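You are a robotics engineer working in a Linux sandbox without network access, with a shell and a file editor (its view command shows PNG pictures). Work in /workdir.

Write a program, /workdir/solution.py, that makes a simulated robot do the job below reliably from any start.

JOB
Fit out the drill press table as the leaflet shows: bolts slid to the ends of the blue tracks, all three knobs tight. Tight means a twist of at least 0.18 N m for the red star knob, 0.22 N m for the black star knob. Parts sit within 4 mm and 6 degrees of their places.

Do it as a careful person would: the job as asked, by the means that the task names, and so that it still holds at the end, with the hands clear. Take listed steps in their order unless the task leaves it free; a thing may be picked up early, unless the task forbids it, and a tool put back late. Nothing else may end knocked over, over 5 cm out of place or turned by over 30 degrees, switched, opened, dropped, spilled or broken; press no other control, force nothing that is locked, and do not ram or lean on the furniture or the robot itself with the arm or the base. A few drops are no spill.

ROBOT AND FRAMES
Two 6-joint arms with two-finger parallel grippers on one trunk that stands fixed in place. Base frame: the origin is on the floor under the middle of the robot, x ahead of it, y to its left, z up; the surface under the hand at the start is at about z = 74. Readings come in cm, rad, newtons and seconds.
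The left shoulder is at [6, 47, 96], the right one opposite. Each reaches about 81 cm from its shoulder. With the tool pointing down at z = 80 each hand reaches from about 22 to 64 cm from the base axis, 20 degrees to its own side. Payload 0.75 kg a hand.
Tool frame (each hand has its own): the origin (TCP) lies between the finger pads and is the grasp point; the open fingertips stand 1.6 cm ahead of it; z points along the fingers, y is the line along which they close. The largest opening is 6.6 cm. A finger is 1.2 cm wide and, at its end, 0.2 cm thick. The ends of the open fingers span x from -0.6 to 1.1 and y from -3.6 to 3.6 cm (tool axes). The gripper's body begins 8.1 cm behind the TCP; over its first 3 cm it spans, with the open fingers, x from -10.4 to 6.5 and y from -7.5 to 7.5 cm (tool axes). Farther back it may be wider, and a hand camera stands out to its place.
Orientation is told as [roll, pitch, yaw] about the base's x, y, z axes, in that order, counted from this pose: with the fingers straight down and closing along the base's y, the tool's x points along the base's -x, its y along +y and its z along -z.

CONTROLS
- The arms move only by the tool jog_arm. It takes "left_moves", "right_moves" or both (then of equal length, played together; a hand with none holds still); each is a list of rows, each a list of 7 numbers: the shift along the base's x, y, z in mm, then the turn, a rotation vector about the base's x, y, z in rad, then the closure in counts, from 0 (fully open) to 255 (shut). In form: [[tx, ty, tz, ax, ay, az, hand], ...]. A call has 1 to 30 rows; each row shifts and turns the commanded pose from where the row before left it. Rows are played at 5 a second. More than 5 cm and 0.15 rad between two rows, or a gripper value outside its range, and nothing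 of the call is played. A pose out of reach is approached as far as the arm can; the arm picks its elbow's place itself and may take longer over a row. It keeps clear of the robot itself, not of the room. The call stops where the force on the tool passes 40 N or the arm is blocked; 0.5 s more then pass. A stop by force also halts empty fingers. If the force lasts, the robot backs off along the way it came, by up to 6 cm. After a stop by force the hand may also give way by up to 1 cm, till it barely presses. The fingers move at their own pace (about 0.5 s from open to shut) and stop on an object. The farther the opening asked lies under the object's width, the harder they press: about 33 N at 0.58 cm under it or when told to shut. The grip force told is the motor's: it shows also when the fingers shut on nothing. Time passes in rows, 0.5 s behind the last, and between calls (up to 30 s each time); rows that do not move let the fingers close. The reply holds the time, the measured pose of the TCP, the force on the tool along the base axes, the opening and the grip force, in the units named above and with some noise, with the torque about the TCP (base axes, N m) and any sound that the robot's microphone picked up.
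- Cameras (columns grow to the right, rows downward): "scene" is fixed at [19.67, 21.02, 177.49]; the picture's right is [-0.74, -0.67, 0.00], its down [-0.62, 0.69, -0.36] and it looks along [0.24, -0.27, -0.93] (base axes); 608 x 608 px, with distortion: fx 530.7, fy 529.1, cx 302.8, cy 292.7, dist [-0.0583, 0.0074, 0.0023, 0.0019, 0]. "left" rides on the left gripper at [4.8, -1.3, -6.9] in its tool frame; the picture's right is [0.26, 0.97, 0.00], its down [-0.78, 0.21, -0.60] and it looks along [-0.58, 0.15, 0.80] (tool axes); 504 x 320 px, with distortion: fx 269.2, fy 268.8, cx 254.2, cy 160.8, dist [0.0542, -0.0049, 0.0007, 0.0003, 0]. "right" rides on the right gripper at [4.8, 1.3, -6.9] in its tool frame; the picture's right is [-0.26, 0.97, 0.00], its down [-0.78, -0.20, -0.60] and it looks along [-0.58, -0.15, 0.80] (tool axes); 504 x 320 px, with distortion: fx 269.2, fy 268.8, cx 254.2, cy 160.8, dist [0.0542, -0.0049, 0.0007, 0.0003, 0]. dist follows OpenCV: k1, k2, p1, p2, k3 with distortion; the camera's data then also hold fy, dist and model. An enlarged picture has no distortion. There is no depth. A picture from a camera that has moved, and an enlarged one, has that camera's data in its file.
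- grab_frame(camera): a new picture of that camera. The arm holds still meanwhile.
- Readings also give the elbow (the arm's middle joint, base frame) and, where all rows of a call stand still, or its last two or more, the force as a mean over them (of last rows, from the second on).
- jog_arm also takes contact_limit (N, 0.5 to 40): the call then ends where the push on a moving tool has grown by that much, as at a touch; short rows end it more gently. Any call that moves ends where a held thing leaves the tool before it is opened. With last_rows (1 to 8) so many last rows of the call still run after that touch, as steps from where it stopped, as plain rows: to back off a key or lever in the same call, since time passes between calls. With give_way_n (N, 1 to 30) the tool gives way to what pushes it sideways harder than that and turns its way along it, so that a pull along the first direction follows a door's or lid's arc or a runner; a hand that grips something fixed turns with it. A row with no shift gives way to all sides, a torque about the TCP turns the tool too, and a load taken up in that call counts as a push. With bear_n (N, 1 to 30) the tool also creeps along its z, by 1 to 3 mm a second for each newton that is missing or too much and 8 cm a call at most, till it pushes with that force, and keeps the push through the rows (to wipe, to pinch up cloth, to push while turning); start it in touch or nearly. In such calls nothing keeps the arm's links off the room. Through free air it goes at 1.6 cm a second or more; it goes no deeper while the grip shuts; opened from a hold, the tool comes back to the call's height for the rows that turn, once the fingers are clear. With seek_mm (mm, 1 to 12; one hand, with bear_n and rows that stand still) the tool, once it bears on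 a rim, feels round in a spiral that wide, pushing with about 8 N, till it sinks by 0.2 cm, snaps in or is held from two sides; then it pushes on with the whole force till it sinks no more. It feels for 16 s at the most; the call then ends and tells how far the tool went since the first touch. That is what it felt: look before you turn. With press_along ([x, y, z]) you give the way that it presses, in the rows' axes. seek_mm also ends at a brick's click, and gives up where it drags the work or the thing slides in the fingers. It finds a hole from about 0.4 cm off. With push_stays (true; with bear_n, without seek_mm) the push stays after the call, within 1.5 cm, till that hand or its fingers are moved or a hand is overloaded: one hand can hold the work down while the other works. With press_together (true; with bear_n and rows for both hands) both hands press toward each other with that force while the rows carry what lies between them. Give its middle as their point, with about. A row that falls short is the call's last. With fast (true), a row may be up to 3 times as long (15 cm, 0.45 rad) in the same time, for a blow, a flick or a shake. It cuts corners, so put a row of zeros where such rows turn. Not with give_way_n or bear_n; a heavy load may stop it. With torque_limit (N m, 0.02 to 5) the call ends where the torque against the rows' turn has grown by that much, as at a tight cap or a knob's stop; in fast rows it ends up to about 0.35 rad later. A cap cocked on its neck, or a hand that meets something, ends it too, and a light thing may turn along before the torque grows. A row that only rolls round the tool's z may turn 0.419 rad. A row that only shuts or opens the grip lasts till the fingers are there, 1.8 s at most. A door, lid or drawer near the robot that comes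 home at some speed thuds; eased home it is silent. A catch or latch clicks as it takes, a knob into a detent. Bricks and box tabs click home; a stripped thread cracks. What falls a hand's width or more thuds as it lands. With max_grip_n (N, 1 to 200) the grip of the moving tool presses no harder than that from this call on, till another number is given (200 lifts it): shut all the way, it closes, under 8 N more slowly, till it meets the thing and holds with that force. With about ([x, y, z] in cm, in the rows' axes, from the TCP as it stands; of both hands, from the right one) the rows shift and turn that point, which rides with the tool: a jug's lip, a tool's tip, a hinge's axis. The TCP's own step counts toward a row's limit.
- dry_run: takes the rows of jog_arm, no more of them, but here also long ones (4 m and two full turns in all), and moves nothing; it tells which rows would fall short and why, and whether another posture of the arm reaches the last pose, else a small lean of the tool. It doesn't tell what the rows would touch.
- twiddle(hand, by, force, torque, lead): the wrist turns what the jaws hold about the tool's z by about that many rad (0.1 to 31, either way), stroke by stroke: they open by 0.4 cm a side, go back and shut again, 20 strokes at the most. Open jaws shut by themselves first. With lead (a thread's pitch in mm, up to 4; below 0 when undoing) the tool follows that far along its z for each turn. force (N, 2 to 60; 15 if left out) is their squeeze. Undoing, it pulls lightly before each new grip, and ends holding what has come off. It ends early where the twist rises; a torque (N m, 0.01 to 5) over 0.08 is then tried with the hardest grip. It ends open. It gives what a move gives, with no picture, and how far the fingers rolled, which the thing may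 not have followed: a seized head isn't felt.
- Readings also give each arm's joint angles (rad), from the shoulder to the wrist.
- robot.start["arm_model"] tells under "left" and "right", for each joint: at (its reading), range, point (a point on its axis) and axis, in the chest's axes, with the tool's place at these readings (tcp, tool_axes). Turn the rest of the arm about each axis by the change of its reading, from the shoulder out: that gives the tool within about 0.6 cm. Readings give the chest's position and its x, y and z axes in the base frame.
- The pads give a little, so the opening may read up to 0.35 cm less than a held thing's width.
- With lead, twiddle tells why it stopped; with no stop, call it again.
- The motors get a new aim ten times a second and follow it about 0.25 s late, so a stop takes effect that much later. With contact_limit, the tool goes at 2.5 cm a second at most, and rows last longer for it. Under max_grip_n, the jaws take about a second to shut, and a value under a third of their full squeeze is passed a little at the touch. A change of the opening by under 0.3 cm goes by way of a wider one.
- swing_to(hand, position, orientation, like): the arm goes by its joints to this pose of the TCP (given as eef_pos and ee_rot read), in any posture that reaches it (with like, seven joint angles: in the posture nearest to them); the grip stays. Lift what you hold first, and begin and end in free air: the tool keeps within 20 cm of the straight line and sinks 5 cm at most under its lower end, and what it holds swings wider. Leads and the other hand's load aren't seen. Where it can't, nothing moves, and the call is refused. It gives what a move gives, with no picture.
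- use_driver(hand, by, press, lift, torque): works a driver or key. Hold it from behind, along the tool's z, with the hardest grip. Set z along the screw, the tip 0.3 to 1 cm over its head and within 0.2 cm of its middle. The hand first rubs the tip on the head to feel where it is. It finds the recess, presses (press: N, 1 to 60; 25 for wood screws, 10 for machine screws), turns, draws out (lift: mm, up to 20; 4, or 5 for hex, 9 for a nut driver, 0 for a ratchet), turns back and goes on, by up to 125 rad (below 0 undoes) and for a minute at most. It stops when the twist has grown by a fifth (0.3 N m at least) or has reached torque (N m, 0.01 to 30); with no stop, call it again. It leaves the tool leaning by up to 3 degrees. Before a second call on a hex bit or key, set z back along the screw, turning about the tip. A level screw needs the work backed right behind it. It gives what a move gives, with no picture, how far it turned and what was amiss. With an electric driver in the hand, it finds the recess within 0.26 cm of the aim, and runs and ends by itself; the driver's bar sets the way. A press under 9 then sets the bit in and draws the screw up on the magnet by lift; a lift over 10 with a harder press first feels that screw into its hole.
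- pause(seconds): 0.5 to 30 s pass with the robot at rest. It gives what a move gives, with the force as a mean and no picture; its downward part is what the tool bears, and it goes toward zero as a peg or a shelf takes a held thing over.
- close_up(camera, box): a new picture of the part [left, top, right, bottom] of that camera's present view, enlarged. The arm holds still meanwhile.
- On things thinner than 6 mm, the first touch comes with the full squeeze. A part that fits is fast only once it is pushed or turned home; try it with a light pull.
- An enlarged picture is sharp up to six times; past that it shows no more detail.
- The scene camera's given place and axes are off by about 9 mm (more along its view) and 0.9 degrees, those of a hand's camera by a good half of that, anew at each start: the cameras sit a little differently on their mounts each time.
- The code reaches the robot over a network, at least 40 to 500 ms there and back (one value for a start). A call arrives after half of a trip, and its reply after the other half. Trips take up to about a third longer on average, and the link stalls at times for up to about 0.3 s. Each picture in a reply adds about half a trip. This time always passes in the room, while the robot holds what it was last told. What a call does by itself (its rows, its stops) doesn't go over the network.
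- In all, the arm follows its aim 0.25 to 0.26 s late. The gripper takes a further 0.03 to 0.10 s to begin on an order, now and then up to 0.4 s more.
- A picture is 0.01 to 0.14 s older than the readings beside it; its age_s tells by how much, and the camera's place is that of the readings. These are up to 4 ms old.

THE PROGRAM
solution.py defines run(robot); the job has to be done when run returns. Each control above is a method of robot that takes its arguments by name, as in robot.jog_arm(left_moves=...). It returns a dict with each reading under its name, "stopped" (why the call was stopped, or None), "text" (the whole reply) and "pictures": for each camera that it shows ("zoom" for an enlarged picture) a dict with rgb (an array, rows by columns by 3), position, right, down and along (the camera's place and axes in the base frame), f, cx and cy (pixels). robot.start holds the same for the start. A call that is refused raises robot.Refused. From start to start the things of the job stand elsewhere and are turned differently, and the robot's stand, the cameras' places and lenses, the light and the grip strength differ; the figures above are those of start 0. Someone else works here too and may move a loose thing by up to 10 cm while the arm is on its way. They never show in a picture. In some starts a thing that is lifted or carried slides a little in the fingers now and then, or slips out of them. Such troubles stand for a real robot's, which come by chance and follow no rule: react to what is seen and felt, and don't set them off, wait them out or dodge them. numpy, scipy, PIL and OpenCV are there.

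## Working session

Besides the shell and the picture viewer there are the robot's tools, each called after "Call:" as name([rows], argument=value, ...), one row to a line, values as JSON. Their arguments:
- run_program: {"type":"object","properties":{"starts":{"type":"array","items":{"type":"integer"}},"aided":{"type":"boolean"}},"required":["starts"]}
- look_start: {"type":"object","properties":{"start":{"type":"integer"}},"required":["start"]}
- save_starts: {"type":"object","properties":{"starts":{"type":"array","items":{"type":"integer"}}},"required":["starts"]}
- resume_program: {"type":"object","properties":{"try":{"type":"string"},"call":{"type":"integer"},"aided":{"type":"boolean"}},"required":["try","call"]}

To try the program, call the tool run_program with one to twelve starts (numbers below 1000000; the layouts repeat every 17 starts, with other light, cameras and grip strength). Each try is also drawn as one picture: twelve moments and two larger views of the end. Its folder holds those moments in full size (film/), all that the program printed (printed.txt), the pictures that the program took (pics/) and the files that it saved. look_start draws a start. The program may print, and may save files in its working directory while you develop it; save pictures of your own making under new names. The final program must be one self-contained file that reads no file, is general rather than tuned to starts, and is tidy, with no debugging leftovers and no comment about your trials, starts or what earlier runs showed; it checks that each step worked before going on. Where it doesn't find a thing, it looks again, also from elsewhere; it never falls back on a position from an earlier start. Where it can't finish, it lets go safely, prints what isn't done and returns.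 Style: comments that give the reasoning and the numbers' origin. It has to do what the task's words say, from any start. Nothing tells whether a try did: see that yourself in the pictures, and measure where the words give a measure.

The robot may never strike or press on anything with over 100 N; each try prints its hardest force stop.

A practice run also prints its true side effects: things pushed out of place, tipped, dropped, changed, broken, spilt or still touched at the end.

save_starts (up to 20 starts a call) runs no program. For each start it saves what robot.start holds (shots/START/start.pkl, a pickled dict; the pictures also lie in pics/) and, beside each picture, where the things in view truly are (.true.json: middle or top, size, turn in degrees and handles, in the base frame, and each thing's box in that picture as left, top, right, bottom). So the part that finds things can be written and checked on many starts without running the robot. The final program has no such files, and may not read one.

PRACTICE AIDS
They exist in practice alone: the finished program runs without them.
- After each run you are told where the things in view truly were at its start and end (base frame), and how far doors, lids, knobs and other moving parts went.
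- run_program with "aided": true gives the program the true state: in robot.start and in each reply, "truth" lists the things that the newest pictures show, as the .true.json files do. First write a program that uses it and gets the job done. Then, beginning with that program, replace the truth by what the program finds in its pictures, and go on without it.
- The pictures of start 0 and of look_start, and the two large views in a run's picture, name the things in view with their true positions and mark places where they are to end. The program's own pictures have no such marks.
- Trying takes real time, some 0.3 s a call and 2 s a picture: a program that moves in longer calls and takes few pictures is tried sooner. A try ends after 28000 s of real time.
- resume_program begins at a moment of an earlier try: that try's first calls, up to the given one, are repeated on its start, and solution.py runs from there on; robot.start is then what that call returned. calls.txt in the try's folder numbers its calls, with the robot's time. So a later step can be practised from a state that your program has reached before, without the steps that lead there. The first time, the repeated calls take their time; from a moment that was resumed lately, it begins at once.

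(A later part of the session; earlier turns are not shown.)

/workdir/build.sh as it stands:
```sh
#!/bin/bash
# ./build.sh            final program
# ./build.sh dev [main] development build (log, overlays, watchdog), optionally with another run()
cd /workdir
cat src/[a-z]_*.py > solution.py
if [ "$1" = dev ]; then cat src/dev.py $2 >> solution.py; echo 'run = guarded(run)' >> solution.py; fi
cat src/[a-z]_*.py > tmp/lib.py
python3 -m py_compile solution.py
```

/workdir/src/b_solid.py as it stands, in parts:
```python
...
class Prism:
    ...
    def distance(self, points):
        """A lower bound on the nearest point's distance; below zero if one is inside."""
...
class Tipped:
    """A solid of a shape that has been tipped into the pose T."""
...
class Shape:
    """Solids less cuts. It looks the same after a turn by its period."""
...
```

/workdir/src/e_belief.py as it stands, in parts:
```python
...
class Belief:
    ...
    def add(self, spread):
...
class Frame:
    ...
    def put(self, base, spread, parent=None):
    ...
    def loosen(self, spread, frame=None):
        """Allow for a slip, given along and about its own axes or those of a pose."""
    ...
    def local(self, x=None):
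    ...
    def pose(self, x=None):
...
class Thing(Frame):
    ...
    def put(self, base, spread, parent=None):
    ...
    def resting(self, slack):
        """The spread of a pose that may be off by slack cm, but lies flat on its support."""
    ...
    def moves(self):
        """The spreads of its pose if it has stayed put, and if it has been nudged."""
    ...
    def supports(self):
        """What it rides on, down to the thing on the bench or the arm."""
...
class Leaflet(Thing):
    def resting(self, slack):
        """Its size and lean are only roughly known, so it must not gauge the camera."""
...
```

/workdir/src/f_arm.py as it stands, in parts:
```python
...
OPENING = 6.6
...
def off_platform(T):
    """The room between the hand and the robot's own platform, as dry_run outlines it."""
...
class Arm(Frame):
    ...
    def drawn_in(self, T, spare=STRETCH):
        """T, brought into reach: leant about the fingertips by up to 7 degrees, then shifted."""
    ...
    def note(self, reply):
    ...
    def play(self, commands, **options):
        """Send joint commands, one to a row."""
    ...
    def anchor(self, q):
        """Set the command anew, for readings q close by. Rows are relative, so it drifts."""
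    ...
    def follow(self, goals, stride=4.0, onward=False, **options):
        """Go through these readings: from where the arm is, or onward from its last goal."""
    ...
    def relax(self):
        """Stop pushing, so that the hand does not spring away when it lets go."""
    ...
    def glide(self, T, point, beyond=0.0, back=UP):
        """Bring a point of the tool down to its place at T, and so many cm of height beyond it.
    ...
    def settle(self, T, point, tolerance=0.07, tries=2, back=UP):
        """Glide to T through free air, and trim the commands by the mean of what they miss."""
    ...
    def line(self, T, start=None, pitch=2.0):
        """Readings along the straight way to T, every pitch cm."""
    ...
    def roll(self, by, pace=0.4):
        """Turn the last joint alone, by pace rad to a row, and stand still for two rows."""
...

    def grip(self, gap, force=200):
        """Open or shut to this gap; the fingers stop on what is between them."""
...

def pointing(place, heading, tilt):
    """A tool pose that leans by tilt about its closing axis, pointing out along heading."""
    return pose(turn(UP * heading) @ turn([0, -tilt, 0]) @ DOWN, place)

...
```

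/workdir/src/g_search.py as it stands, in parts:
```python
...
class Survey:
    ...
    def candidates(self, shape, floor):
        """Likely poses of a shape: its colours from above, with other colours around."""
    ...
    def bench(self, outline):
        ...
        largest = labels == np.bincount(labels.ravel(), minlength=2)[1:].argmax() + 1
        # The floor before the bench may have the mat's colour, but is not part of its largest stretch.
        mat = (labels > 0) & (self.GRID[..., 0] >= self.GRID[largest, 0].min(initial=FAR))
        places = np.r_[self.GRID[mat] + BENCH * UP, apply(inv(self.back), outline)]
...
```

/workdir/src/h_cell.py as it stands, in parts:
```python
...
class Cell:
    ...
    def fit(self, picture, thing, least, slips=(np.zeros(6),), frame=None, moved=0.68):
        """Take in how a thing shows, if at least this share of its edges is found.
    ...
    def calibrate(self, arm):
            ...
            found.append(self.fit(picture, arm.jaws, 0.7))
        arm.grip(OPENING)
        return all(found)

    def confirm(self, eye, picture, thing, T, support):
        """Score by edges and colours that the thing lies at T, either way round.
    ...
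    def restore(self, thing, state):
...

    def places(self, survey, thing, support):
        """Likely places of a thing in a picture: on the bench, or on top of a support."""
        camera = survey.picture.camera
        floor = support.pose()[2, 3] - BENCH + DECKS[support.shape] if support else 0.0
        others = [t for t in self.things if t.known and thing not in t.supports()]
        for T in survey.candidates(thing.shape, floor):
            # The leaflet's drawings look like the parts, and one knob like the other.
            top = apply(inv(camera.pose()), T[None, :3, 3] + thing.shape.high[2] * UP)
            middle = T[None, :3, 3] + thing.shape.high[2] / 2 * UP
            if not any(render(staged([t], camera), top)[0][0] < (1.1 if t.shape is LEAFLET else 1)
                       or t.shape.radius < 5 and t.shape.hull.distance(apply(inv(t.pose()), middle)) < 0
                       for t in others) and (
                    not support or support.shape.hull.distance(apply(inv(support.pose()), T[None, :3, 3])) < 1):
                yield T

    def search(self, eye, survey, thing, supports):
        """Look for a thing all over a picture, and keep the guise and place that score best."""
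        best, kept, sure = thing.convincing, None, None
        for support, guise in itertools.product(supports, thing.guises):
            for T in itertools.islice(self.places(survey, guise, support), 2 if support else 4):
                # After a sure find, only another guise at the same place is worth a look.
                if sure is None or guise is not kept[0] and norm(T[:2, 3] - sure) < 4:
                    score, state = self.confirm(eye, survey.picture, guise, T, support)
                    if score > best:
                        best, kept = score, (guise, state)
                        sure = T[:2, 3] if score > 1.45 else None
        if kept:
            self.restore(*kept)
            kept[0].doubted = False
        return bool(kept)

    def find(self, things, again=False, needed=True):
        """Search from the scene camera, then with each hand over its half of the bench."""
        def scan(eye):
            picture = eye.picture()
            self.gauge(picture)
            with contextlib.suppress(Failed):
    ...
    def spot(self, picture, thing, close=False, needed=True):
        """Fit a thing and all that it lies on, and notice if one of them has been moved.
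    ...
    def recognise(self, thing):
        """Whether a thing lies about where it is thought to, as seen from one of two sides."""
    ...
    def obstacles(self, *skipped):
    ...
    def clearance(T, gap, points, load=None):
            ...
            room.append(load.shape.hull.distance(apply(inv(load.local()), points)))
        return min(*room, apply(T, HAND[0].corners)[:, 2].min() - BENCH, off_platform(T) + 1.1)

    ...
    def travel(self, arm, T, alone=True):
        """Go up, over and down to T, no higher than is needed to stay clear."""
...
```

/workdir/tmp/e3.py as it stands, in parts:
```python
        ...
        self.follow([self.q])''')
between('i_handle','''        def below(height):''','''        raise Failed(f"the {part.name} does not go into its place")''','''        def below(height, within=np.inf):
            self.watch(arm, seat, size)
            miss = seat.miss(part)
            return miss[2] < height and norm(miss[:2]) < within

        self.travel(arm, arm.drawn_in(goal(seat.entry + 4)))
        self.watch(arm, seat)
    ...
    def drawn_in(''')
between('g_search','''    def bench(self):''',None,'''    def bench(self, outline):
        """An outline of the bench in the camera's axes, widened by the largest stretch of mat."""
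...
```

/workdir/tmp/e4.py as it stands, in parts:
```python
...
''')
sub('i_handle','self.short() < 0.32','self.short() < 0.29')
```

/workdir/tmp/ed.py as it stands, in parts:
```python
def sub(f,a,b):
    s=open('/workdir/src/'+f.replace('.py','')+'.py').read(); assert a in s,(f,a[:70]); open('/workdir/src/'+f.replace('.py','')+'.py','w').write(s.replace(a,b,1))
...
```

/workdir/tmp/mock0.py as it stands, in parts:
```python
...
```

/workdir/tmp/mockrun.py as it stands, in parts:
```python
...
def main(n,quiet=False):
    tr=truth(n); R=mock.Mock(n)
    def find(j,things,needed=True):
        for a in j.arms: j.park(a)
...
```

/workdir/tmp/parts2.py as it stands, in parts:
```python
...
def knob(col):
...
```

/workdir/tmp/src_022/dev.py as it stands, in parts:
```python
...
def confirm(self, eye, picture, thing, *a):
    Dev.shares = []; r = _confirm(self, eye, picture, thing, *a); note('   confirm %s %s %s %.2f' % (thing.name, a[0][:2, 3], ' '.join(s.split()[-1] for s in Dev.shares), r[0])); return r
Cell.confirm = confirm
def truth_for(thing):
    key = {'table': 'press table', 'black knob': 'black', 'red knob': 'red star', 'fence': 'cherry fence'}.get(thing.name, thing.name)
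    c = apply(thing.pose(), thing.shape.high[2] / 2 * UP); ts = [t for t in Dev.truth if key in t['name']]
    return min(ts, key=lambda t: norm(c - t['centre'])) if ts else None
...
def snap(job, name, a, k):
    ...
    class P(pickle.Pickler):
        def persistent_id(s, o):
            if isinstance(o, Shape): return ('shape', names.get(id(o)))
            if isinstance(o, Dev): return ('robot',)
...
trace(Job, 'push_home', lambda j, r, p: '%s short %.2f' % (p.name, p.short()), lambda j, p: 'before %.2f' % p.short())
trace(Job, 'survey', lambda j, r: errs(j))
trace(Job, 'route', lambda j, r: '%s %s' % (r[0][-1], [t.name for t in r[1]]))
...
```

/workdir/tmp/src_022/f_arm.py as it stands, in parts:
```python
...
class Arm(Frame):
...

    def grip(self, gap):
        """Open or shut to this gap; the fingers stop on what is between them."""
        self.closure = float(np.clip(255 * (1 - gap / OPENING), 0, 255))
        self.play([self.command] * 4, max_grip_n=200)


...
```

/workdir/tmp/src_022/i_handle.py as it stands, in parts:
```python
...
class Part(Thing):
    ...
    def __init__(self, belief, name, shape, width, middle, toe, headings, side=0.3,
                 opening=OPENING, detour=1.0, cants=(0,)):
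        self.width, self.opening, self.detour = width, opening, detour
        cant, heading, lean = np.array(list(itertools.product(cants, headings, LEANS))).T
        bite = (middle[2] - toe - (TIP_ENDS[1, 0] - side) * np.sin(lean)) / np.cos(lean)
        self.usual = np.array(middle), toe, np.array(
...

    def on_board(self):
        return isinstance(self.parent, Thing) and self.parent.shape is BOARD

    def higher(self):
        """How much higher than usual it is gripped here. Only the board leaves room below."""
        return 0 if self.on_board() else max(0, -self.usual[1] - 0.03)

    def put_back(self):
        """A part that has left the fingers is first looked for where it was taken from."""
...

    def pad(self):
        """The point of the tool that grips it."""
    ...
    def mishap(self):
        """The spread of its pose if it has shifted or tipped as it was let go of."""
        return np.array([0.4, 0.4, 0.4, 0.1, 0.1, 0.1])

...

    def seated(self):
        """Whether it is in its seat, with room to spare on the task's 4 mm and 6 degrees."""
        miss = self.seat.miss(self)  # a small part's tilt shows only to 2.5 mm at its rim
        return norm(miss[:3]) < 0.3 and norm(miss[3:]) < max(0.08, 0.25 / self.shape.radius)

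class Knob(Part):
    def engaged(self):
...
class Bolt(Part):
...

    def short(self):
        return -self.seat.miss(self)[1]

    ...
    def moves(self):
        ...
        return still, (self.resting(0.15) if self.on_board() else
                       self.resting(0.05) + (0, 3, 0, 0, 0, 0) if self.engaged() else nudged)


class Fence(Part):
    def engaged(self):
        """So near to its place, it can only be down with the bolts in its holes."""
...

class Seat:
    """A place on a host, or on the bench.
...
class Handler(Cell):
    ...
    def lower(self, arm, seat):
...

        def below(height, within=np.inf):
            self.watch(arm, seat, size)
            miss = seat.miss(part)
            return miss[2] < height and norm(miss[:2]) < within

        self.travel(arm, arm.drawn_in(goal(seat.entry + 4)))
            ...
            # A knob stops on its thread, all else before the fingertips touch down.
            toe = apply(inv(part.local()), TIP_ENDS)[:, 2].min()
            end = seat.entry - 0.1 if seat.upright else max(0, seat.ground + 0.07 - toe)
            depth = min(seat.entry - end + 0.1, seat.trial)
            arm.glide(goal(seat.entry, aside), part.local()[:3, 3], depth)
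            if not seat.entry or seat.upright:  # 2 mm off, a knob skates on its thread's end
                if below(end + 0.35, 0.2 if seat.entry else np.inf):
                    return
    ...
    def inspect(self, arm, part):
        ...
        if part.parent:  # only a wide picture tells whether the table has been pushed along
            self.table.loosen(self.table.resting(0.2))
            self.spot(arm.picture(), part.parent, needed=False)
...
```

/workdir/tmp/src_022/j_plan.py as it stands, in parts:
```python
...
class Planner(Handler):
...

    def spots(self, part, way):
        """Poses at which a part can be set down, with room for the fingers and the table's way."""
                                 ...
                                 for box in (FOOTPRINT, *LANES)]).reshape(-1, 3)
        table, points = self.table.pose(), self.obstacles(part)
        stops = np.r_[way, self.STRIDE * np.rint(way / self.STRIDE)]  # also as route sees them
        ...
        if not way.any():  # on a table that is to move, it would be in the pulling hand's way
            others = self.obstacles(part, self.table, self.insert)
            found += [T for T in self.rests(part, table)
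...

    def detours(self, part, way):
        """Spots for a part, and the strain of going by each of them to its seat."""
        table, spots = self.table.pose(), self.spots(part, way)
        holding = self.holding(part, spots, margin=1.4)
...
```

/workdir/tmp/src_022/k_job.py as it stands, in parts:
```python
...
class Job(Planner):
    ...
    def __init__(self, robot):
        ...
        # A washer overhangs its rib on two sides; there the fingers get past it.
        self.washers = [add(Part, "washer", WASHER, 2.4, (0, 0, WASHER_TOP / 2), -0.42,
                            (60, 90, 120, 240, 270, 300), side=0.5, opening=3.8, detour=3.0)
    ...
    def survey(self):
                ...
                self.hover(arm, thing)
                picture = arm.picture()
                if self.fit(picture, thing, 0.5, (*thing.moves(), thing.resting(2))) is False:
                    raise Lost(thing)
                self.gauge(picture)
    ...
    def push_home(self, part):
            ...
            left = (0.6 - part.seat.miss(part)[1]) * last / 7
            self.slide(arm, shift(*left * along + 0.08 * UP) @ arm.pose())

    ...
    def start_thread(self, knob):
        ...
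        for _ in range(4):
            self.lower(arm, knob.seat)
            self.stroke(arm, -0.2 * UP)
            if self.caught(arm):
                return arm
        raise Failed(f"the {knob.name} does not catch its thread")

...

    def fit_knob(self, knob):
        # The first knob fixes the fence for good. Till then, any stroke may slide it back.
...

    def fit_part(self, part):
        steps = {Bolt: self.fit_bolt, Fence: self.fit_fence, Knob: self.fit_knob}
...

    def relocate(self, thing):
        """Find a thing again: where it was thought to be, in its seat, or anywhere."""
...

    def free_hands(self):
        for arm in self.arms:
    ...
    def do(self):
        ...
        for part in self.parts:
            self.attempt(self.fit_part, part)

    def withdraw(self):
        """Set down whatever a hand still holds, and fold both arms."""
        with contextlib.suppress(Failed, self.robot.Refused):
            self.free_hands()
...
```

```bash
cd /workdir && cat > tmp/e5.py <<'EOF'
from ed import *
# ---- f_arm: plain grip again
between('f_arm','    def grip(self, gap, force=200):','\n\ndef pointing','''    def grip(self, gap):
        """Open or shut to this gap; the fingers stop on what is between them."""
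        self.closure = float(np.clip(255 * (1 - gap / OPENING), 0, 255))
        self.play([self.command] * 4)
''')
# ---- g_search
sub('g_search',"        # The floor before the bench may have the mat's colour, but is not part of its largest stretch.\n","        # The floor before the bench may have the mat's colour, but is never its largest patch.\n")
# ---- h_cell
between('h_cell','    def places(self, survey, thing, support):','    def find(','''    def places(self, survey, thing, support):
        """Likely places of a thing in a picture: on the bench, or on top of a support."""
        def mistaken(other, foot):
            """The leaflet's drawings look like the parts, and one knob like the other."""
            depth = render(staged([other], camera), apply(inv(camera.pose()), foot + height))[0][0]
            inside = other.shape.hull.distance(apply(inv(other.pose()), foot + height / 2)) < 0
            return depth < 1 + 0.1 * (other.shape is LEAFLET) or inside and other.shape.radius < 5

        camera, height = survey.picture.camera, thing.shape.high[2] * UP
        floor = support.pose()[2, 3] - BENCH + DECKS[support.shape] if support else 0.0
        others = [t for t in self.things if t.known and thing not in t.supports()]
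        for T in survey.candidates(thing.shape, floor):
            foot = T[None, :3, 3]
            borne = not support or support.shape.hull.distance(apply(inv(support.pose()), foot)) < 1
            if borne and not any(mistaken(other, foot) for other in others):
                yield T

    def search(self, eye, survey, thing, supports):
        """Look for a thing all over a picture, and keep the guise and place that score best."""
        best, kept, sure = thing.convincing, None, None
        for support, guise in itertools.product(supports, thing.guises):
            for T in itertools.islice(self.places(survey, guise, support), 2 if support else 4):
                # After a sure find, only other guises and heights at that place are worth a look.
                if sure is None or norm(T[:2, 3] - sure) < 4:
                    score, state = self.confirm(eye, survey.picture, guise, T, support)
                    if score > best:
                        best, kept = score, (guise, state)
                        if score > 1.45:
                            sure = T[:2, 3]
                            break
        if kept:
            self.restore(*kept)
            kept[0].doubted = False
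        return bool(kept)

''')
sub('h_cell','''        return min(*room, apply(T, HAND[0].corners)[:, 2].min() - BENCH, off_platform(T) + 1.1)''',
'''        room += [apply(T, solid.corners)[:, 2].min() - BENCH for solid in HAND]
        return min(*room, off_platform(T) + 1.1)''')
# ---- i_handle
sub('i_handle','''opening=OPENING, detour=1.0, cants=(0,)):''','''opening=OPENING, detour=1.0, cants=(0,), leans=LEANS):''')
sub('i_handle','''headings, LEANS))).T
        bite = (middle[2] - toe - (TIP_ENDS[1, 0] - side) * np.sin(lean)) / np.cos(lean)''','''headings, leans))).T
        bite = (middle[2] - toe - ((TIP_ENDS[:, :1] - side) * np.sin(lean)).max(0)) / np.cos(lean)''')
between('i_handle','    def on_board(self):','    def higher','''    def on_board(self):
        """Whether it is in a pocket of the board or on one of its ribs."""
        return (isinstance(self.parent, Thing) and self.parent.shape is BOARD
                and abs(self.base[2, 3] - BOARD_TOP) > 0.4)

''')
between('i_handle','    def put_back(self):','    def pad(','''    def drop(self):
        """It has left the fingers. Unless something has guided it, it may be anywhere below."""
        T, origin = self.pose(), self.origin
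        if self.engaged():
            self.put(inv(self.seat.host.pose()) @ T, self.resting(0.3), self.seat.host)
        elif origin.host and origin.host.shape is BOARD and norm(origin.miss(self)[:2]) < 2:
            self.put(origin.local, self.resting(0.2), origin.host)
        else:
            self.put(level(*T[:2, 3], BENCH, yaw_of(T)), self.resting(1))
            self.known = False

    def depth(self):
        """The height above its foot to which the fingertips that hold it now reach down."""
        return apply(inv(self.local()), TIP_ENDS)[:, 2].min()

''')
sub('i_handle','''        return np.array([0.4, 0.4, 0.4, 0.1, 0.1, 0.1])''','''        return np.array([0.05, 0.05, 0.4, 0.1, 0.1, 0.05]) if self.seated() else self.moves()[1]''')
between('i_handle',"        miss = self.seat.miss(self)  # a small part's tilt",'class Knob','''        miss = self.seat.miss(self)  # its tilt shows poorly, but a tilted part would stand proud
        return norm(miss[:3]) < 0.3 and abs(miss[5]) < 0.08


class Washer(Part):
    def engaged(self):
        x, y, z = self.seat.miss(self)[:3]
        return np.hypot(x, y) < 0.4 and -0.5 < z < self.seat.entry - WASHER_TOP

    def seated(self):
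        """Once it is round its bolt, its own weight or the knob takes it down."""
        return self.engaged()


''')
sub('i_handle','''self.resting(0.05) + (0, 3, 0, 0, 0, 0) if self.engaged() else nudged)
''','''self.resting(0.05) + (0, 3, 0, 0, 0, 0) if self.engaged() else nudged)

    def mishap(self):
        return self.moves()[1]
''')
sub('i_handle','''class Seat:''','''# How parts may lie after a fall: spun about their own z, then tilted about the level y. Then
# how far the hand turns them back, all in degrees, and the point and width that it grips.
TUMBLES = {
    FENCE: [(spin, 90, 65, (STUD_X, 0, 4.85), 0.58) for spin in (90, -90)],
    BOLT: [(0, 93, 88, (0, 0, 4.4), 0.79)],
    STOP_BLOCK: [(0, 90, 70, (-1.3, 2.65, 0.8), 1.1), (90, 90, 70, (0, 2.6, 2.5), 3.6),
                 (0, 180, 70, (0, 2.65, 0.5), 1.1)],
    BLACK_KNOB: [(90, tilt, min(tilt, 90), (0, 0, 1.5), 4.0) for tilt in (52, 90, 180)],
    RED_KNOB: [(90, tilt, min(tilt, 88), (0, 0, 1.5), 3.0) for tilt in (64, 90, 180)],
}


class Toppled(Part):
    """Stands in for a part while that lies tipped over."""

    def __init__(self, belief, part, spin, tilt, back, hold, width):
        def lying(angle):
            T = pose(turn([0, np.radians(angle), 0])) @ spun
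            points = np.concatenate([Tipped(s, T).corners for s in part.shape.solids if not s.cut])
            low, high = points.min(0), points.max(0)
            return shift(*-(low + high)[:2] / 2, -low[2]) @ T

        spun = level(0, 0, 0, np.radians(spin))
        shape = Shape([Tipped(solid, lying(tilt)) for solid in part.shape.solids],
                      part.shape.period if tilt == 180 else 2 * np.pi)
        middle = apply(lying(tilt), hold)
        # At a lean of over 40 degrees, the hand would be on the bench before its fingertips.
        super().__init__(belief, "fallen " + part.name, shape, width, middle,
                         max(0, middle[2] - 0.8), (0, 180), side=0.45,
                         opening=min(width + 2, OPENING), leans=np.radians(range(-39, 40, 6)))
        self.part, self.seat = part, part.seat
        self.raised = inv(spun) @ lying(tilt - back) @ inv(lying(tilt))  # its pose, turned back


class Seat:''')
sub('i_handle','''        def below(height, within=np.inf):
            self.watch(arm, seat, size)
            miss = seat.miss(part)
            return miss[2] < height and norm(miss[:2]) < within
''','''        def below(height):
            self.watch(arm, seat, size)
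            miss = seat.miss(part)
            within = 0.2 if seat.upright else 0.45  # 2 mm off, a knob skates on its thread's end
            return miss[2] < height and (norm(miss[:2]) < within or not seat.entry)
''')
sub('i_handle','''            toe = apply(inv(part.local()), TIP_ENDS)[:, 2].min()
            end = seat.entry - 0.1 if seat.upright else max(0, seat.ground + 0.07 - toe)''','''            end = seat.entry - 0.1 if seat.upright else max(0, seat.ground + 0.07 - part.depth())''')
sub('i_handle','''            if not seat.entry or seat.upright:  # 2 mm off, a knob skates on its thread's end
                if below(end + 0.35, 0.2 if seat.entry else np.inf):''','''            if not seat.entry or seat.upright:
                if below(end + 0.35):''')
sub('i_handle','self.table.loosen(self.table.resting(0.2))','self.table.loosen(self.table.resting(0.3))')
# ---- k_job
sub('k_job','add(Part, "washer"','add(Washer, "washer"')
sub('k_job','''                if self.fit(picture, thing, 0.5, (*thing.moves(), thing.resting(2))) is False:''',
'''                slips = *thing.moves(), thing.resting(2)
                if self.fit(picture, thing, 0.5, slips, moved=0.55) is False:''')
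sub('k_job','shift(*left * along + 0.08 * UP)','shift(*left * along)')
sub('k_job','''        picture = arm.picture()
        self.spot(picture, seat.host, needed=False)
''','''        arm.anchor(arm.q)
        picture = arm.picture()
        self.table.loosen(self.table.resting(0.3))
        self.spot(picture, seat.host, needed=False)
''')
sub('k_job','''            self.lower(arm, knob.seat)
            self.stroke''','''            self.lower(arm, knob.seat)
            if knob.depth() > 1.5:  # the fingertips are above the lobes' widest part
                self.set_all_aside()
                raise Failed(f"the {knob.name} has slid too far down in the fingers")
            self.stroke''')
between('i_handle','''    def short(self):
        """How far the worse''','    def seated','''    def short(self, tracks=(-TRACK_X, TRACK_X)):
        """How far the worst of its bolts in these tracks is from the track's end."""
        miss = self.seat.miss(self)
        return -min(miss[1] + x * miss[5] for x in tracks)

''')
between('k_job','    def fit_knob(self, knob):','    def fit_part','''    def tighten(self, knob, push=lambda: 0.0):
        """Screw a knob down, leaning on it towards the tracks' ends by push() cm, or 5 N a cm."""
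        arm = self.take_hold(knob) if knob.engaged() else self.start_thread(knob)
        for _ in range(20):  # twice as many strokes as the thread is long
            if arm.q[5] > WRIST - 0.5:
                self.regrip(arm)
            if self.stroke(arm, push() * self.table.pose()[:3, 1]):
                self.let_go(arm, knob.seat, SEATED * (1, 1, 1, 1, 1, 20))
                return self.inspect(arm, knob)
        raise Failed(f"the {knob.name} does not get tight")

    def fit_knob(self, knob):
        """Till a black knob is tight, any stroke may slide its end of the fence back."""
        def push():
            if first and not fence.seated():
                raise Failed("the fence has slid back")
            return 0.3 + 1.5 * np.clip(fence.short(track), 0, 0.4)

        if knob.shape is RED_KNOB:
            return self.tighten(knob)
        fence, first, track = self.fence, knob is self.knobs[0], [knob.seat.on_table()[0, 3]]
        for tries in range(3):
            if tries:  # it has clamped the fence out of place
                self.take_hold(knob).roll(-2.0)
                self.free_hands()
            if (first or tries) and knob.parent not in self.arms:
                self.push_home(fence)
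            self.tighten(knob, push)
            if fence.short(track) < 0.31:
                return
        if fence.short(track) > 0.4:
            self.undone.append(knob.seat.host)

''')
between('k_job','    def relocate(self, thing):','    def free_hands','''    def stand_up(self, fallen):
        """Turn a fallen part back over a free spot, so far that it comes down on its foot."""
        part = fallen.part
        spots, costs = self.detours(part, np.zeros((1, 3)), fallen)
        onward = costs.min((0, 2))
        some = np.flatnonzero(np.isfinite(onward))
        some = np.random.default_rng(0).permutation(some)[:400]
        targets = spots[some] @ fallen.raised
        costs = self.holding(fallen, targets, margin=1.4) + onward[some, None]
        for facing in fallen.local() @ fallen.turns if fallen.parent not in self.arms else ():
            fallen.put(facing, fallen.resting(0.15), fallen.parent)
            if self.choose(fallen, targets, costs)[0]:
                break
        arm, k = self.fetch(fallen, targets, costs)
        T = targets[k] @ inv(fallen.local())
        self.travel(arm, arm.drawn_in(shift(z=4) @ T))
        arm.settle(shift(z=0.7) @ T, fallen.pad())
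        arm.glide(T, fallen.pad(), 0.1)
        arm.relax()
        part.put(spots[some[k]], part.resting(1))
        arm.held, part.known, fallen.known, fallen.parent = None, False, False, None
        arm.grip(fallen.opening)
        arm.follow(arm.line(arm.drawn_in(arm.pose() @ shift(z=-4))), 1.5)
        arm.grip(OPENING)

    def retrieve(self, part):
        """Search for a part that may have fallen, and get it back on its foot."""
        if len(part.guises) == 1:
            part.guises += [self.add(Toppled, part, *way) for way in TUMBLES.get(part.shape, ())]
        if part is self.fence:  # one of its ends may rest on something
            part.slant = np.array([0, 0, 1, 0.02, 0.08, 0])
        for _ in range(4):
            self.find([part], again=True)
            if part.known:
                return
            self.stand_up(next(guise for guise in part.guises if guise.known))
        raise Failed(f"the {part.name} does not stay upright")

    def relocate(self, thing):
        """Find a thing again: where it was thought to be, in its seat, or anywhere."""
        def put_in(place):
            thing.put(place.local, thing.resting(0.15), place.host)
            return thing

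        before, here = thing.pose(), Seat(thing.parent, thing.local())
        handled = thing in self.parts and thing.origin
        if not (thing.known and self.recognise(thing)):
            places = []
            if thing.parent:  # what it lies on may have been taken for being where it is not
                self.find(thing.supports()[-1:], again=True, needed=False)
                places.append(here)
            if handled and norm(thing.seat.miss(thing)[:2]) < 3:
                places.append(thing.seat)
            if not any(self.recognise(put_in(place)) for place in places):
                if handled:
                    self.retrieve(put_in(here))
                else:
                    self.find([put_in(here)], again=True)
        if norm((thing.pose() - before)[:3, 3]) < 0.7:
            thing.least -= 0.08  # it was there all along, and may merely show badly

    def recover(self):
        """Let go of what cannot be lifted, and find again whatever is in doubt."""
        self.free_hands()
        for thing in (self.table, self.board, *self.parts):
            if thing.doubted and thing.parent not in self.arms:
                self.relocate(thing)

''')
sub('k_job','''                arm.grip(OPENING)
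            elif part is self.table or''','''                arm.grip(OPENING)
            elif isinstance(part, Toppled):
                self.stand_up(part)
            elif part is self.table or''')
sub('j_plan','def spots(self, part, way):','def spots(self, part, way, *gone):')
sub('j_plan','table, points = self.table.pose(), self.obstacles(part)','table, points = self.table.pose(), self.obstacles(part, *gone)')
sub('j_plan','self.obstacles(part, self.table, self.insert)','self.obstacles(part, self.table, self.insert, *gone)')
sub('j_plan','def detours(self, part, way):','def detours(self, part, way, *gone):')
sub('j_plan','self.spots(part, way)','self.spots(part, way, *gone)')
EOF
PYTHONPATH=tmp python3 tmp/e5.py && ./build.sh dev && cat tmp/mockrun.py && wc tmp/mock.py tmp/mock0.py tmp/tele.py && cat tmp/mock.py
```

```text
"""Kinematic run of the whole job with perception stubbed by the truth."""
import sys,os; os.environ['MOCK']='1'; sys.path[:0]=['/workdir','/workdir/tmp']
import numpy as np, solution as S, mock
from lay import truth
def main(n,quiet=False):
    tr=truth(n); R=mock.Mock(n)
    def find(j,things,needed=True):
        for a in j.arms: j.park(a)
        if not len(j.outline):
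            o=S.Survey(S.Picture(R.start['pictures']['scene'],j.camera)).bench(np.zeros((0,3))); o=S.apply(j.camera.pose(),o); j.outline=S.apply(S.inv(j.camera.pose()),np.c_[S.rectangle(min(27,np.sort(o[:,0])[1]),88,-60,70),np.full(4,74)])
        k=0
        for t in things:
            if t.name=='leaflet': t.put(S.level(67,2,74,-np.pi/2),np.zeros(6)); continue
            key={'table':'press table','black knob':'black','red knob':'red star','fence':'cherry fence'}.get(t.name,t.name)
            g=[x for x in tr if key in x['name']]; x=g[k if key=='black' else 0]; k+=key=='black'
            t.put(S.level(*x['centre'][:2],74,np.radians(x['yaw'])),np.zeros(6))
    S.Cell.find=find; S.Cell.fit=lambda j,p,t,*a,**k:(setattr(t,'doubted',False),True)[1]; S.Picture.cover=lambda *a:None
    g=S.Arm.grip
    def grip(a,gap):
        import inspect
        f=inspect.currentframe().f_back
        g(a,f.f_locals['part'].width if gap==0 and 'part' in f.f_locals else gap)
    S.Arm.grip=grip
    def twist(a):
        k=a.held; k.n=getattr(k,'n',0)+1; return 0.5 if k.n>8 else 0.03
    S.Arm.twist=twist
    m=S.Seat.miss
    def miss(seat,part):
        r=m(seat,part)
        if seat is part.entrance: r[2]=max(r[2],-0.1)
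        if sys._getframe(1).f_code.co_name=="caught" and sys._getframe(2).f_locals.get("_",1): r[2]=0.6
        return r
    S.Seat.miss=miss
    S.run(R)
if __name__=='__main__': main(int(sys.argv[1]))
  45  157 3063 tmp/mock.py
   3   12  167 tmp/mock0.py
  46  221 3391 tmp/tele.py
  94  390 6621 total
"""Kinematic mock robot: checks row limits and reach, no physics. Pictures are the start's."""
import pickle,json,numpy as np,sys
sys.path.insert(0,'/workdir/tmp')
from lib import Chain,pose,squared,turn,turn_of,norm,inv,JOINTS,SAG,FRICTION,DOWN,TICK,Rotation,Picture
class Mock:
    class Refused(Exception): pass
    def __init__(s,n):
        s.start=pickle.load(open('/workdir/shots/%d/start.pkl'%n,'rb'))
        s.truth=json.load(open('/workdir/shots/%d/pics/000_scene.true.json'%n))['things']; s.start['truth']=s.truth
        ch=pose(squared(s.start['chest axes']),s.start['chest position']); s.t=0; s.calls=0
        s.a={}
        for k in ('left','right'):
            c=Chain(s.start['arm_model'][k],ch); q=c.signs*np.array(s.start[k+'_joint angles'])[JOINTS]
            s.a[k]=dict(c=c,q=q,T=c.forward(q+SAG)[0],g=0,m=inv(c.forward(q)[0])@Picture(s.start['pictures'][k],None).read)
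    def reply(s):
        s.calls+=1
        if s.calls>20000: raise KeyboardInterrupt('too many calls')
        r=dict(t=s.t,stopped=None,text='',truth=s.truth)
        for k,a in s.a.items():
            q=np.round(a['q']/TICK)*TICK; T=a['c'].forward(q)[0]
            r[k+'_eef_pos']=T[:3,3]; r[k+'_ee_rot']=Rotation.from_matrix(T[:3,:3]@DOWN).as_euler('xyz'); r[k+'_finger_gap']=6.6*(1-a['g']/255)
            r[k+'_force']=[0,0,0]; r[k+'_torque']=[0,0,0]; r[k+'_gripper_force']=0; r[k+'_joint angles']=list(np.insert(a['c'].signs*q,2,0))
        return r
    def jog_arm(s,left_moves=None,right_moves=None,**kw):
        for k,rows in (('left',left_moves),('right',right_moves)):
            if not rows: continue
            a=s.a[k]; assert 1<=len(rows)<=30
            for r in rows:
                assert np.isfinite(r).all() and norm(np.array(r[:3]))<=50 and norm(np.array(r[3:6]))<=(0.41 if norm(np.cross(r[3:6],a['T'][:3,2]))<0.002 else 0.15) and 0<=r[6]<=255,r
                a['T']=pose(turn(r[3:6])@a['T'][:3,:3],a['T'][:3,3]+np.array(r[:3])/10); a['g']=r[6]
                c=a['c'].inverse(a['T']); assert norm(a['c'].forward(c)[0][:3,3]-a['T'][:3,3])<0.3,('out of reach',k,a['T'][:3,3])
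                a['q']=np.clip(a['q'],c-SAG*1.2-FRICTION*.9,c-SAG*1.2+FRICTION*.9); s.t+=0.2
                assert a['c'].forward(a['q'])[0][2,3]>73.5,'in the bench'
        s.t+=0.7; return s.reply()
    def pic(s,k):
        p=dict(s.start['pictures'][k])
        if k in s.a:
            a=s.a[k]; T=a['c'].forward(np.round(a['q']/TICK)*TICK)[0]@a['m']; p.update(right=T[:3,0],down=T[:3,1],along=T[:3,2],position=T[:3,3])
        s.t+=0.2; s.calls+=1; return p
    def grab_frame(s,camera): return dict(text='',pictures={camera:s.pic(camera)})
    def close_up(s,camera,box): return dict(text='',pictures={'zoom':s.pic(camera)})
    def swing_to(s,hand,position,orientation,like=None):
        a=s.a[hand]; a['T']=pose(Rotation.from_euler('xyz',orientation).as_matrix()@DOWN,position); a['q']=a['c'].inverse(a['T']); return s.reply()
    def pause(s,seconds): s.t+=seconds; return s.reply()
    def twiddle(s,hand,**kw): s.a[hand]['g']=0; return s.reply()
```

```bash
cd /workdir && cat > tmp/e6.py <<'EOF'
from ed import *
sub('k_job','''            if fence.short(track) < 0.31:
                return
        if fence.short(track) > 0.4:
            self.undone.append(knob.seat.host)
''','''            if (fence.short() if first else fence.short(track)) < 0.31:
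                return
''')
sub('k_job','''            self.attempt(self.fit_part, part)

''','''            self.attempt(self.fit_part, part)
        if self.fence.short() > 0.4:
            self.undone.append(self.fence)

''')
sub('dev',"if isinstance(o, Shape): return ('shape', names.get(id(o)))","if isinstance(o, Shape) and id(o) in names: return ('shape', names[id(o)])")
sub('dev',"""'fence': 'cherry fence'}.get(thing.name, thing.name)
    c =""","""'fence': 'cherry fence'}.get(thing.name.replace('fallen ', ''), thing.name.replace('fallen ', ''))
    c =""")
sub('dev',"trace(Job, 'survey',","trace(Job, 'stand_up', lambda j, r, f: 'at %s' % f.part.pose()[:3, 3], lambda j, f: 'guise %d on %s at %s; true %s' % (f.part.guises.index(f), f.parent and getattr(f.parent, 'name', 'arm'), f.pose()[:3, 3], truth_for(f) and [truth_for(f)[k] for k in ('centre', 'yaw', 'tilt')]))\ntrace(Job, 'retrieve')\ntrace(Job, 'survey',")
sub('dev',"note('   confirm %s %s %s %.2f' % (thing.name, a[0][:2, 3],","note('   confirm #%d %s%s %s %s %.2f' % (Dev.n, thing.name, thing.part.guises.index(thing) if hasattr(thing, 'part') else '', a[0][:3, 3],")
EOF
PYTHONPATH=tmp python3 tmp/e6.py && sed -i 's/def find(j,things,needed=True)/def find(j,things,again=False,needed=True)/' tmp/mockrun.py && ./build.sh dev && time bash tmp/mockall.sh 2 9; cat tmp/t14.py | head -50; cat src/d_edges.py | sed -n 1,75p
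```

```text
2: aside: block knob knob knob  pulls 1 leans lst0 lbl0 lta0 lbo18 lbo0 lbo25 lbo0 lin0 lfe0 lwa36 rwa0 lbl0 rbl18 lbl0 lst0 rre0 lre0   end; pictures
9: aside: bel bel bel knob knob  pulls 1 leans lin0 rta25 rbo10 lbo18 lbo10 rbo0 rbo0 lin0 lfe0 rwa0 lwa10 rwa0 rbl0 lbl0 rbl0 lst0 rre0 lre0   end; pictures
import sys; sys.path.insert(0,'/workdir/tmp')
from redo import *
for f in sorted(glob.glob('/workdir/runs/022_start71/s0[56]*_*.pkl')):
    if not any(w in f for w in ('regrip','inspect','watch')): continue
    job,name,a,k=load(f); F=job.fence.local(); T=job.table.pose()
    print(f.split('/')[-1][:14],'fence',F[:3,3],np.degrees(S.turn_of(F[:3,:3])).round(1),'table',T[:3,3],np.degrees([T[2,0],T[2,1],S.yaw_of(T)]).round(1))
# ---------------------------------------------------------------- pictures

def colour_of(rgb):
    logs = np.log(np.maximum(rgb, 0) + 6)  # the 6 tames the grain in the blacks
    return np.stack([logs.mean(-1), logs[..., 0] - logs[..., 1],
                     logs[..., 2] - logs[..., 1]], -1)


class Picture:
    """A picture with its lens. The camera's axes are right, down and along."""

    def __init__(self, data, camera):
        self.camera, self.rgb = camera, np.asarray(data["rgb"], np.float32)
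        self.size = np.array(self.rgb.shape[1::-1])
        self.f = np.array([data["f"], data.get("fy", data["f"])])
        self.centre = np.array([data["cx"], data["cy"]])
        self.dist = data.get("dist", [0] * 5)
        self.read = pose(squared([data[k] for k in ("right", "down", "along")]),
                         data["position"])
        self.covered = np.zeros((1, 1), bool)  # a coarse mask of what stands before the lens

    def project(self, points):
        """Pixels of points in the camera's axes; far outside where not in view."""
        z = np.maximum(points[..., 2], 0.5)
        x, y = (np.clip(points[..., i] / z, -1.6, 1.6) for i in (0, 1))
        k1, k2, p1, p2 = self.dist[:4]
        r = x * x + y * y
        gain = 1 + k1 * r + k2 * r * r
        pixels = self.centre + self.f * np.stack(
            [x * gain + 2 * p1 * x * y + p2 * (r + 2 * x * x),
             y * gain + 2 * p2 * x * y + p1 * (r + 2 * y * y)], -1)
        return np.where(points[..., 2:] > 0.5, pixels, -1e4)

    def shows(self, pixels, border=0):
        return ((pixels >= border) & (pixels <= self.size - 1 - border)).all(-1)

    def cover(self, things):
        """Mark the pixels that these things hide, and a margin for their models' errors."""
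        pixels = (np.indices((63, 40)).T.reshape(-1, 2) + 0.5) * self.size / (63, 40)
        rays = np.c_[(pixels - self.centre) / self.f, np.ones(len(pixels))]
        rays[:, :2] -= (self.project(rays) - pixels) / self.f  # undoes the distortion
        depth = render(staged(things, self.camera), rays)[0].reshape(40, 63)
        self.covered = ndimage.binary_dilation(depth < FAR, iterations=2)

    def clear(self, pixels):
        cells = np.clip(pixels / self.size, 0, 0.999)[..., ::-1] * self.covered.shape
        return self.shows(pixels) & ~self.covered[tuple(np.moveaxis(cells.astype(int), -1, 0))]

    def sample(self, pixels):
        pixels = pixels.astype(np.float32)
        return cv2.remap(self.rgb, pixels[..., 0], pixels[..., 1], cv2.INTER_CUBIC,
                         borderMode=cv2.BORDER_REPLICATE)


def staged(things, camera, x=None):
    """A scene for a camera: each known thing's shape, its pose in the camera and its up."""
    back = inv(camera.pose(x))
    return [(t.shape, back @ t.pose(x), t.pose(x)[2, :3]) for t in things if t.known]


def render(scene, rays):
    """Depth and expected colour along rays."""
    depth, colour = np.full(len(rays), FAR), np.tile(PALETTE[0], (len(rays), 1))
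    for shape, T, up in scene:
        d, paint, normal = shape.cast(inv(T)[:3, 3], rays @ T[:3, :3])
        hit = d < depth
        depth[hit], colour[hit] = d[hit], PALETTE[paint[hit]]
        colour[hit, 0] += SHADE[paint[hit]] * (np.maximum(normal[hit] @ up, 0) - 1)
    return depth, colour


def likeliest(score, covariance, count):
    """The step that scores best for its likelihood, by draws that close in on it."""
    draws, best = np.random.default_rng(0), np.zeros(6)
    root = np.linalg.cholesky(covariance + 1e-12 * np.eye(6))
real	0m42.129s
user	1m17.640s
sys	0m1.042s
```

```bash
cd /workdir && cat tmp/redo.py; for r in 68 216; do grep -n '!!\|recover\|relocate\|left the\|leaves\|thud' runs/022_start$r/trace.txt | cut -c1-150 | head -12; ls runs/022_start$r/s*reloc*; done; ls runs/022_start68/pics | grep scene | grep png; ls runs/022_start216/pics | grep scene | grep png; grep -il 'thud' runs/0[12]*/trace.txt
```

```text
"""Re-run recorded steps with the present code: redo.py run glob [slip]"""
import sys,os,glob,re; os.environ['NOSNAP']='1'; sys.path[:0]=['/workdir','/workdir/tmp']
import solution as S, numpy as np, time
from replay import Replay, End
out='/workdir/tmp/w'; os.chdir(out)
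def load(f):
    run=f.split('/')[-2]; n=int(os.path.basename(f)[1:5]); R=Replay(run,n)
    L=R.log; S.Dev.t0=time.time(); D=S.Dev(R); job,name,a,k=S.unsnap(f,D)
    for l in L[:n+1]:
        if l[2].get('truth'): S.Dev.truth=l[2]['truth']
    for arm in job.arms: arm.robot=D
    S.Dev.seen=[]
    return job,name,a,k
if __name__=='__main__':
    for f in glob.glob('o*.jpg'): os.remove(f)
    for pat in sys.argv[1:]:
        for f in sorted(glob.glob('/workdir/runs/'+pat)):
            job,name,a,k=load(f)
            if name=='watch' and os.environ.get('SLIP'): a=(a[0],a[1],float(os.environ['SLIP']),*a[3:])
            try: getattr(job,name)(*a,**k)
            except (S.Failed,End) as e: print(f[-30:],repr(e),S.Dev.seen)
18:[61 t124] relocate table bel [0.  0.  1.2] y0 t0.0 | true-bel [-0. -0. -0.] y0 tilt 0 <>
52:   #226 jog_arm stopped in row 6 (left hand): the held thing left the tool; the commanded pose is now the measured one
53:[226 t429] !! Trying again: the fence is not where it was. <>
54:[226 t429] recover doubted ['fence']
104:[336 t606] !! Trying again: the fence is not to be seen. <hardw 1.00, stop  -1.00, black -1.00, black -1.00, red k -1.00>
105:[336 t606] recover doubted ['fence']
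156:[448 t781] !! Trying again: the fence is not to be seen. <hardw 1.00, stop  -1.00, black -1.00, black -1.00, red k -1.00>
157:[448 t781] recover doubted ['fence']
208:[560 t968] !! Trying again: the fence is not to be seen. <hardw -1.00, stop  -1.00, black -1.00, black -1.00, red k -1.00>
209:[560 t968] recover doubted ['fence']
258:[670 t1144] !! Trying again: the fence is not to be seen. <hardw -1.00, stop  -1.00, black -1.00, black -1.00, red k -1.00>
259:[670 t1144] recover doubted ['fence']
runs/022_start68/s0053_relocate.pkl
runs/022_start68/s0228_relocate.pkl
runs/022_start68/s0338_relocate.pkl
runs/022_start68/s0450_relocate.pkl
runs/022_start68/s0562_relocate.pkl
runs/022_start68/s0672_relocate.pkl
runs/022_start68/s0730_relocate.pkl
runs/022_start68/s0840_relocate.pkl
23:[50 t76] !! Trying again: the fence is not where it was. <stop  -1.00, black -1.00, black -1.00, red k -1.00, fence 0.28 0.57 0.57>
24:[50 t76] recover doubted ['fence']
26:[55 t84] relocate fence bel [-10.42 -29.     2.73] y-98 t0.1 | true-bel [ 0.96 -0.75  0.07] y1 tilt 0 <>
49:[102 t155] !! Trying again: the fence is not where it was. <stop  -1.00, black -1.00, black -1.00, red k -1.00, fence 0.01 0.57 0.57>
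50:[102 t155] recover doubted ['fence']
52:[107 t162] relocate fence bel [-10.4  -28.96   2.73] y-98 t0.1 | true-bel [ 0.94 -0.79  0.07] y1 tilt 0 <>
75:[154 t231] !! Trying again: the fence is not where it was. <stop  -1.00, black -1.00, black -1.00, red k -1.00, fence 0.04 0.68 0.68>
76:[154 t231] recover doubted ['fence']
78:[159 t239] relocate fence bel [-10.5  -28.89   2.72] y-98 t0.0 | true-bel [ 1.03 -0.86  0.08] y1 tilt 0 <>
101:[206 t309] !! Trying again: the fence is not where it was. <stop  -1.00, black -1.00, black -1.00, red k -1.00, fence 0.04 0.44 0.44>
102:[206 t309] recover doubted ['fence']
104:[211 t316] relocate fence bel [-10.51 -28.89   2.72] y-98 t0.0 | true-bel [ 1.05 -0.86  0.08] y1 tilt 0 <>
runs/022_start216/s0052_relocate.pkl
runs/022_start216/s0104_relocate.pkl
runs/022_start216/s0156_relocate.pkl
runs/022_start216/s0208_relocate.pkl
runs/022_start216/s0459_relocate.pkl
runs/022_start216/s0588_relocate.pkl
runs/022_start216/s0721_relocate.pkl
runs/022_start216/s0854_relocate.pkl
runs/022_start216/s0988_relocate.pkl
000_scene.png
020_scene.png
021_scene.png
290_scene.png
299_scene.png
406_scene.png
415_scene.png
521_scene.png
530_scene.png
636_scene.png
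645_scene.png
748_scene.png
757_scene.png
806_scene.png
815_scene.png
918_scene.png
927_scene.png
000_scene.png
020_scene.png
021_scene.png
038_scene.png
083_scene.png
084_scene.png
100_scene.png
1058_scene.png
1063_scene.png
1090_scene.png
1097_scene.png
143_scene.png
144_scene.png
159_scene.png
200_scene.png
201_scene.png
216_scene.png
256_scene.png
257_scene.png
272_scene.png
518_scene.png
523_scene.png
551_scene.png
559_scene.png
654_scene.png
659_scene.png
686_scene.png
694_scene.png
789_scene.png
794_scene.png
821_scene.png
829_scene.png
923_scene.png
928_scene.png
955_scene.png
963_scene.png
runs/018_start55/trace.txt
runs/018_start56/trace.txt
runs/018_start58/trace.txt
runs/018_start66/trace.txt
```

```bash
cd /workdir && cat tmp/replay.py; for r in 55 56 58 66; do grep -n 'thud\|left the tool' runs/018_start$r/trace.txt | cut -c1-160 | head -3; grep -m2 '!!' runs/018_start$r/trace.txt | cut -c1-100; done; ls runs/022_start68/pics | grep png | awk -F_ '$1>=278 && $1<=345' | tr '\n' ' '
```

```text
"""A robot that serves a run's logged replies, from any call on."""
import pickle,json,glob,os,sys,numpy as np
from PIL import Image
def picture(f):
    d=json.load(open(f[:-4]+'.json')); d['rgb']=np.array(Image.open(f).convert('RGB')); return d
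class End(BaseException): pass
class Replay:
    class Refused(Exception): pass
    def __init__(s,run,at=0):
        s.dir=glob.glob('/workdir/runs/%s'%run)[0]; s.log=pickle.load(open(s.dir+'/log.pkl','rb')); s.i=at
        fs=sorted(glob.glob(s.dir+'/pics/*.png'),key=lambda f:int(os.path.basename(f).split('_')[0]))
        s.start=dict(s.log[0][2],text='',pictures={k:picture(s.dir+'/pics/000_%s.png'%k) for k in ('left','right','scene')})
        s.files=dict(zip([i for i,l in enumerate(s.log) if l[0] in ('grab_frame','close_up')],fs[3:]))
    def __getattr__(s,name):
        def call(**kw):
            if name in ('grab_frame','close_up'):
                nxt=[i for i in s.files if i>s.i]
                if not nxt: raise End()
                s.i=nxt[0]; return dict(s.log[s.i][2],text='',pictures={'zoom' if name=='close_up' else kw['camera']:picture(s.files[s.i])})
            if s.i+1>=len(s.log): raise End()
            if s.i+1 not in s.files: s.i+=1
            j=s.i
            while j in s.files: j-=1
            return dict(s.log[j][2],text='')
        return call
if __name__=='__main__':
    run=sys.argv[1]; R=Replay(run); src=open(R.dir+'/solution.py').read().split('# ================================================================ development only')[0]
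    os.chdir(R.dir); g={'__name__':'sol'}; exec(src+open('/workdir/src/dev.py').read().replace("pickle.dump(Dev.log, open('log.pkl', 'wb'))","pass"),g); g['guarded'](g['run'])(R)
166:   #569 heard: thud
[36 t62] !! Trying again: the fence is not where it was. <stop  -1.00, black -1.00, black -1.00, red
[84 t135] !! Trying again: the fence is not where it was. <stop  -1.00, black -1.00, black -1.00, re
95:   #320 heard: thud, thud
[243 t444] !! Trying again: the table does not get to its place. <>
[325 t600] !! Trying again: the bolt is not where it was. <table 0.89, table 0.79, bolt 0.39 0.31>
31:   #106 heard: thud, thud
[111 t236] !! Trying again: the bolt is not where it was. <table 0.93, table 0.88, bolt 0.43 0.45>
[155 t340] !! Trying again: the bolt is not where it was. <bolt 0.24 0.55>
34:   #114 heard: thud, thud
[119 t208] !! Trying again: the bolt is not where it was. <table 0.84, table 0.76, bolt 0.46 0.58>
[169 t292] !! Trying again: the bolt is not where it was. <bolt 0.32 -1.00>
280_right.png 281_zoom.png 284_right.png 285_zoom.png 290_scene.png 291_zoom.png 292_zoom.png 293_zoom.png 294_zoom.png 299_scene.png 300_zoom.png 301_zoom.png 302_zoom.png 303_zoom.png 308_left.png 309_zoom.png 310_zoom.png 311_zoom.png 312_zoom.png 315_left.png 316_zoom.png 317_zoom.png 318_zoom.png 320_zoom.png 323_left.png 324_zoom.png 325_zoom.png 326_zoom.png 327_zoom.png 330_left.png 331_zoom.png 332_zoom.png 333_zoom.png 334_zoom.png 337_left.png 338_zoom.png 340_zoom.png 341_zoom.png 342_zoom.png 
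```

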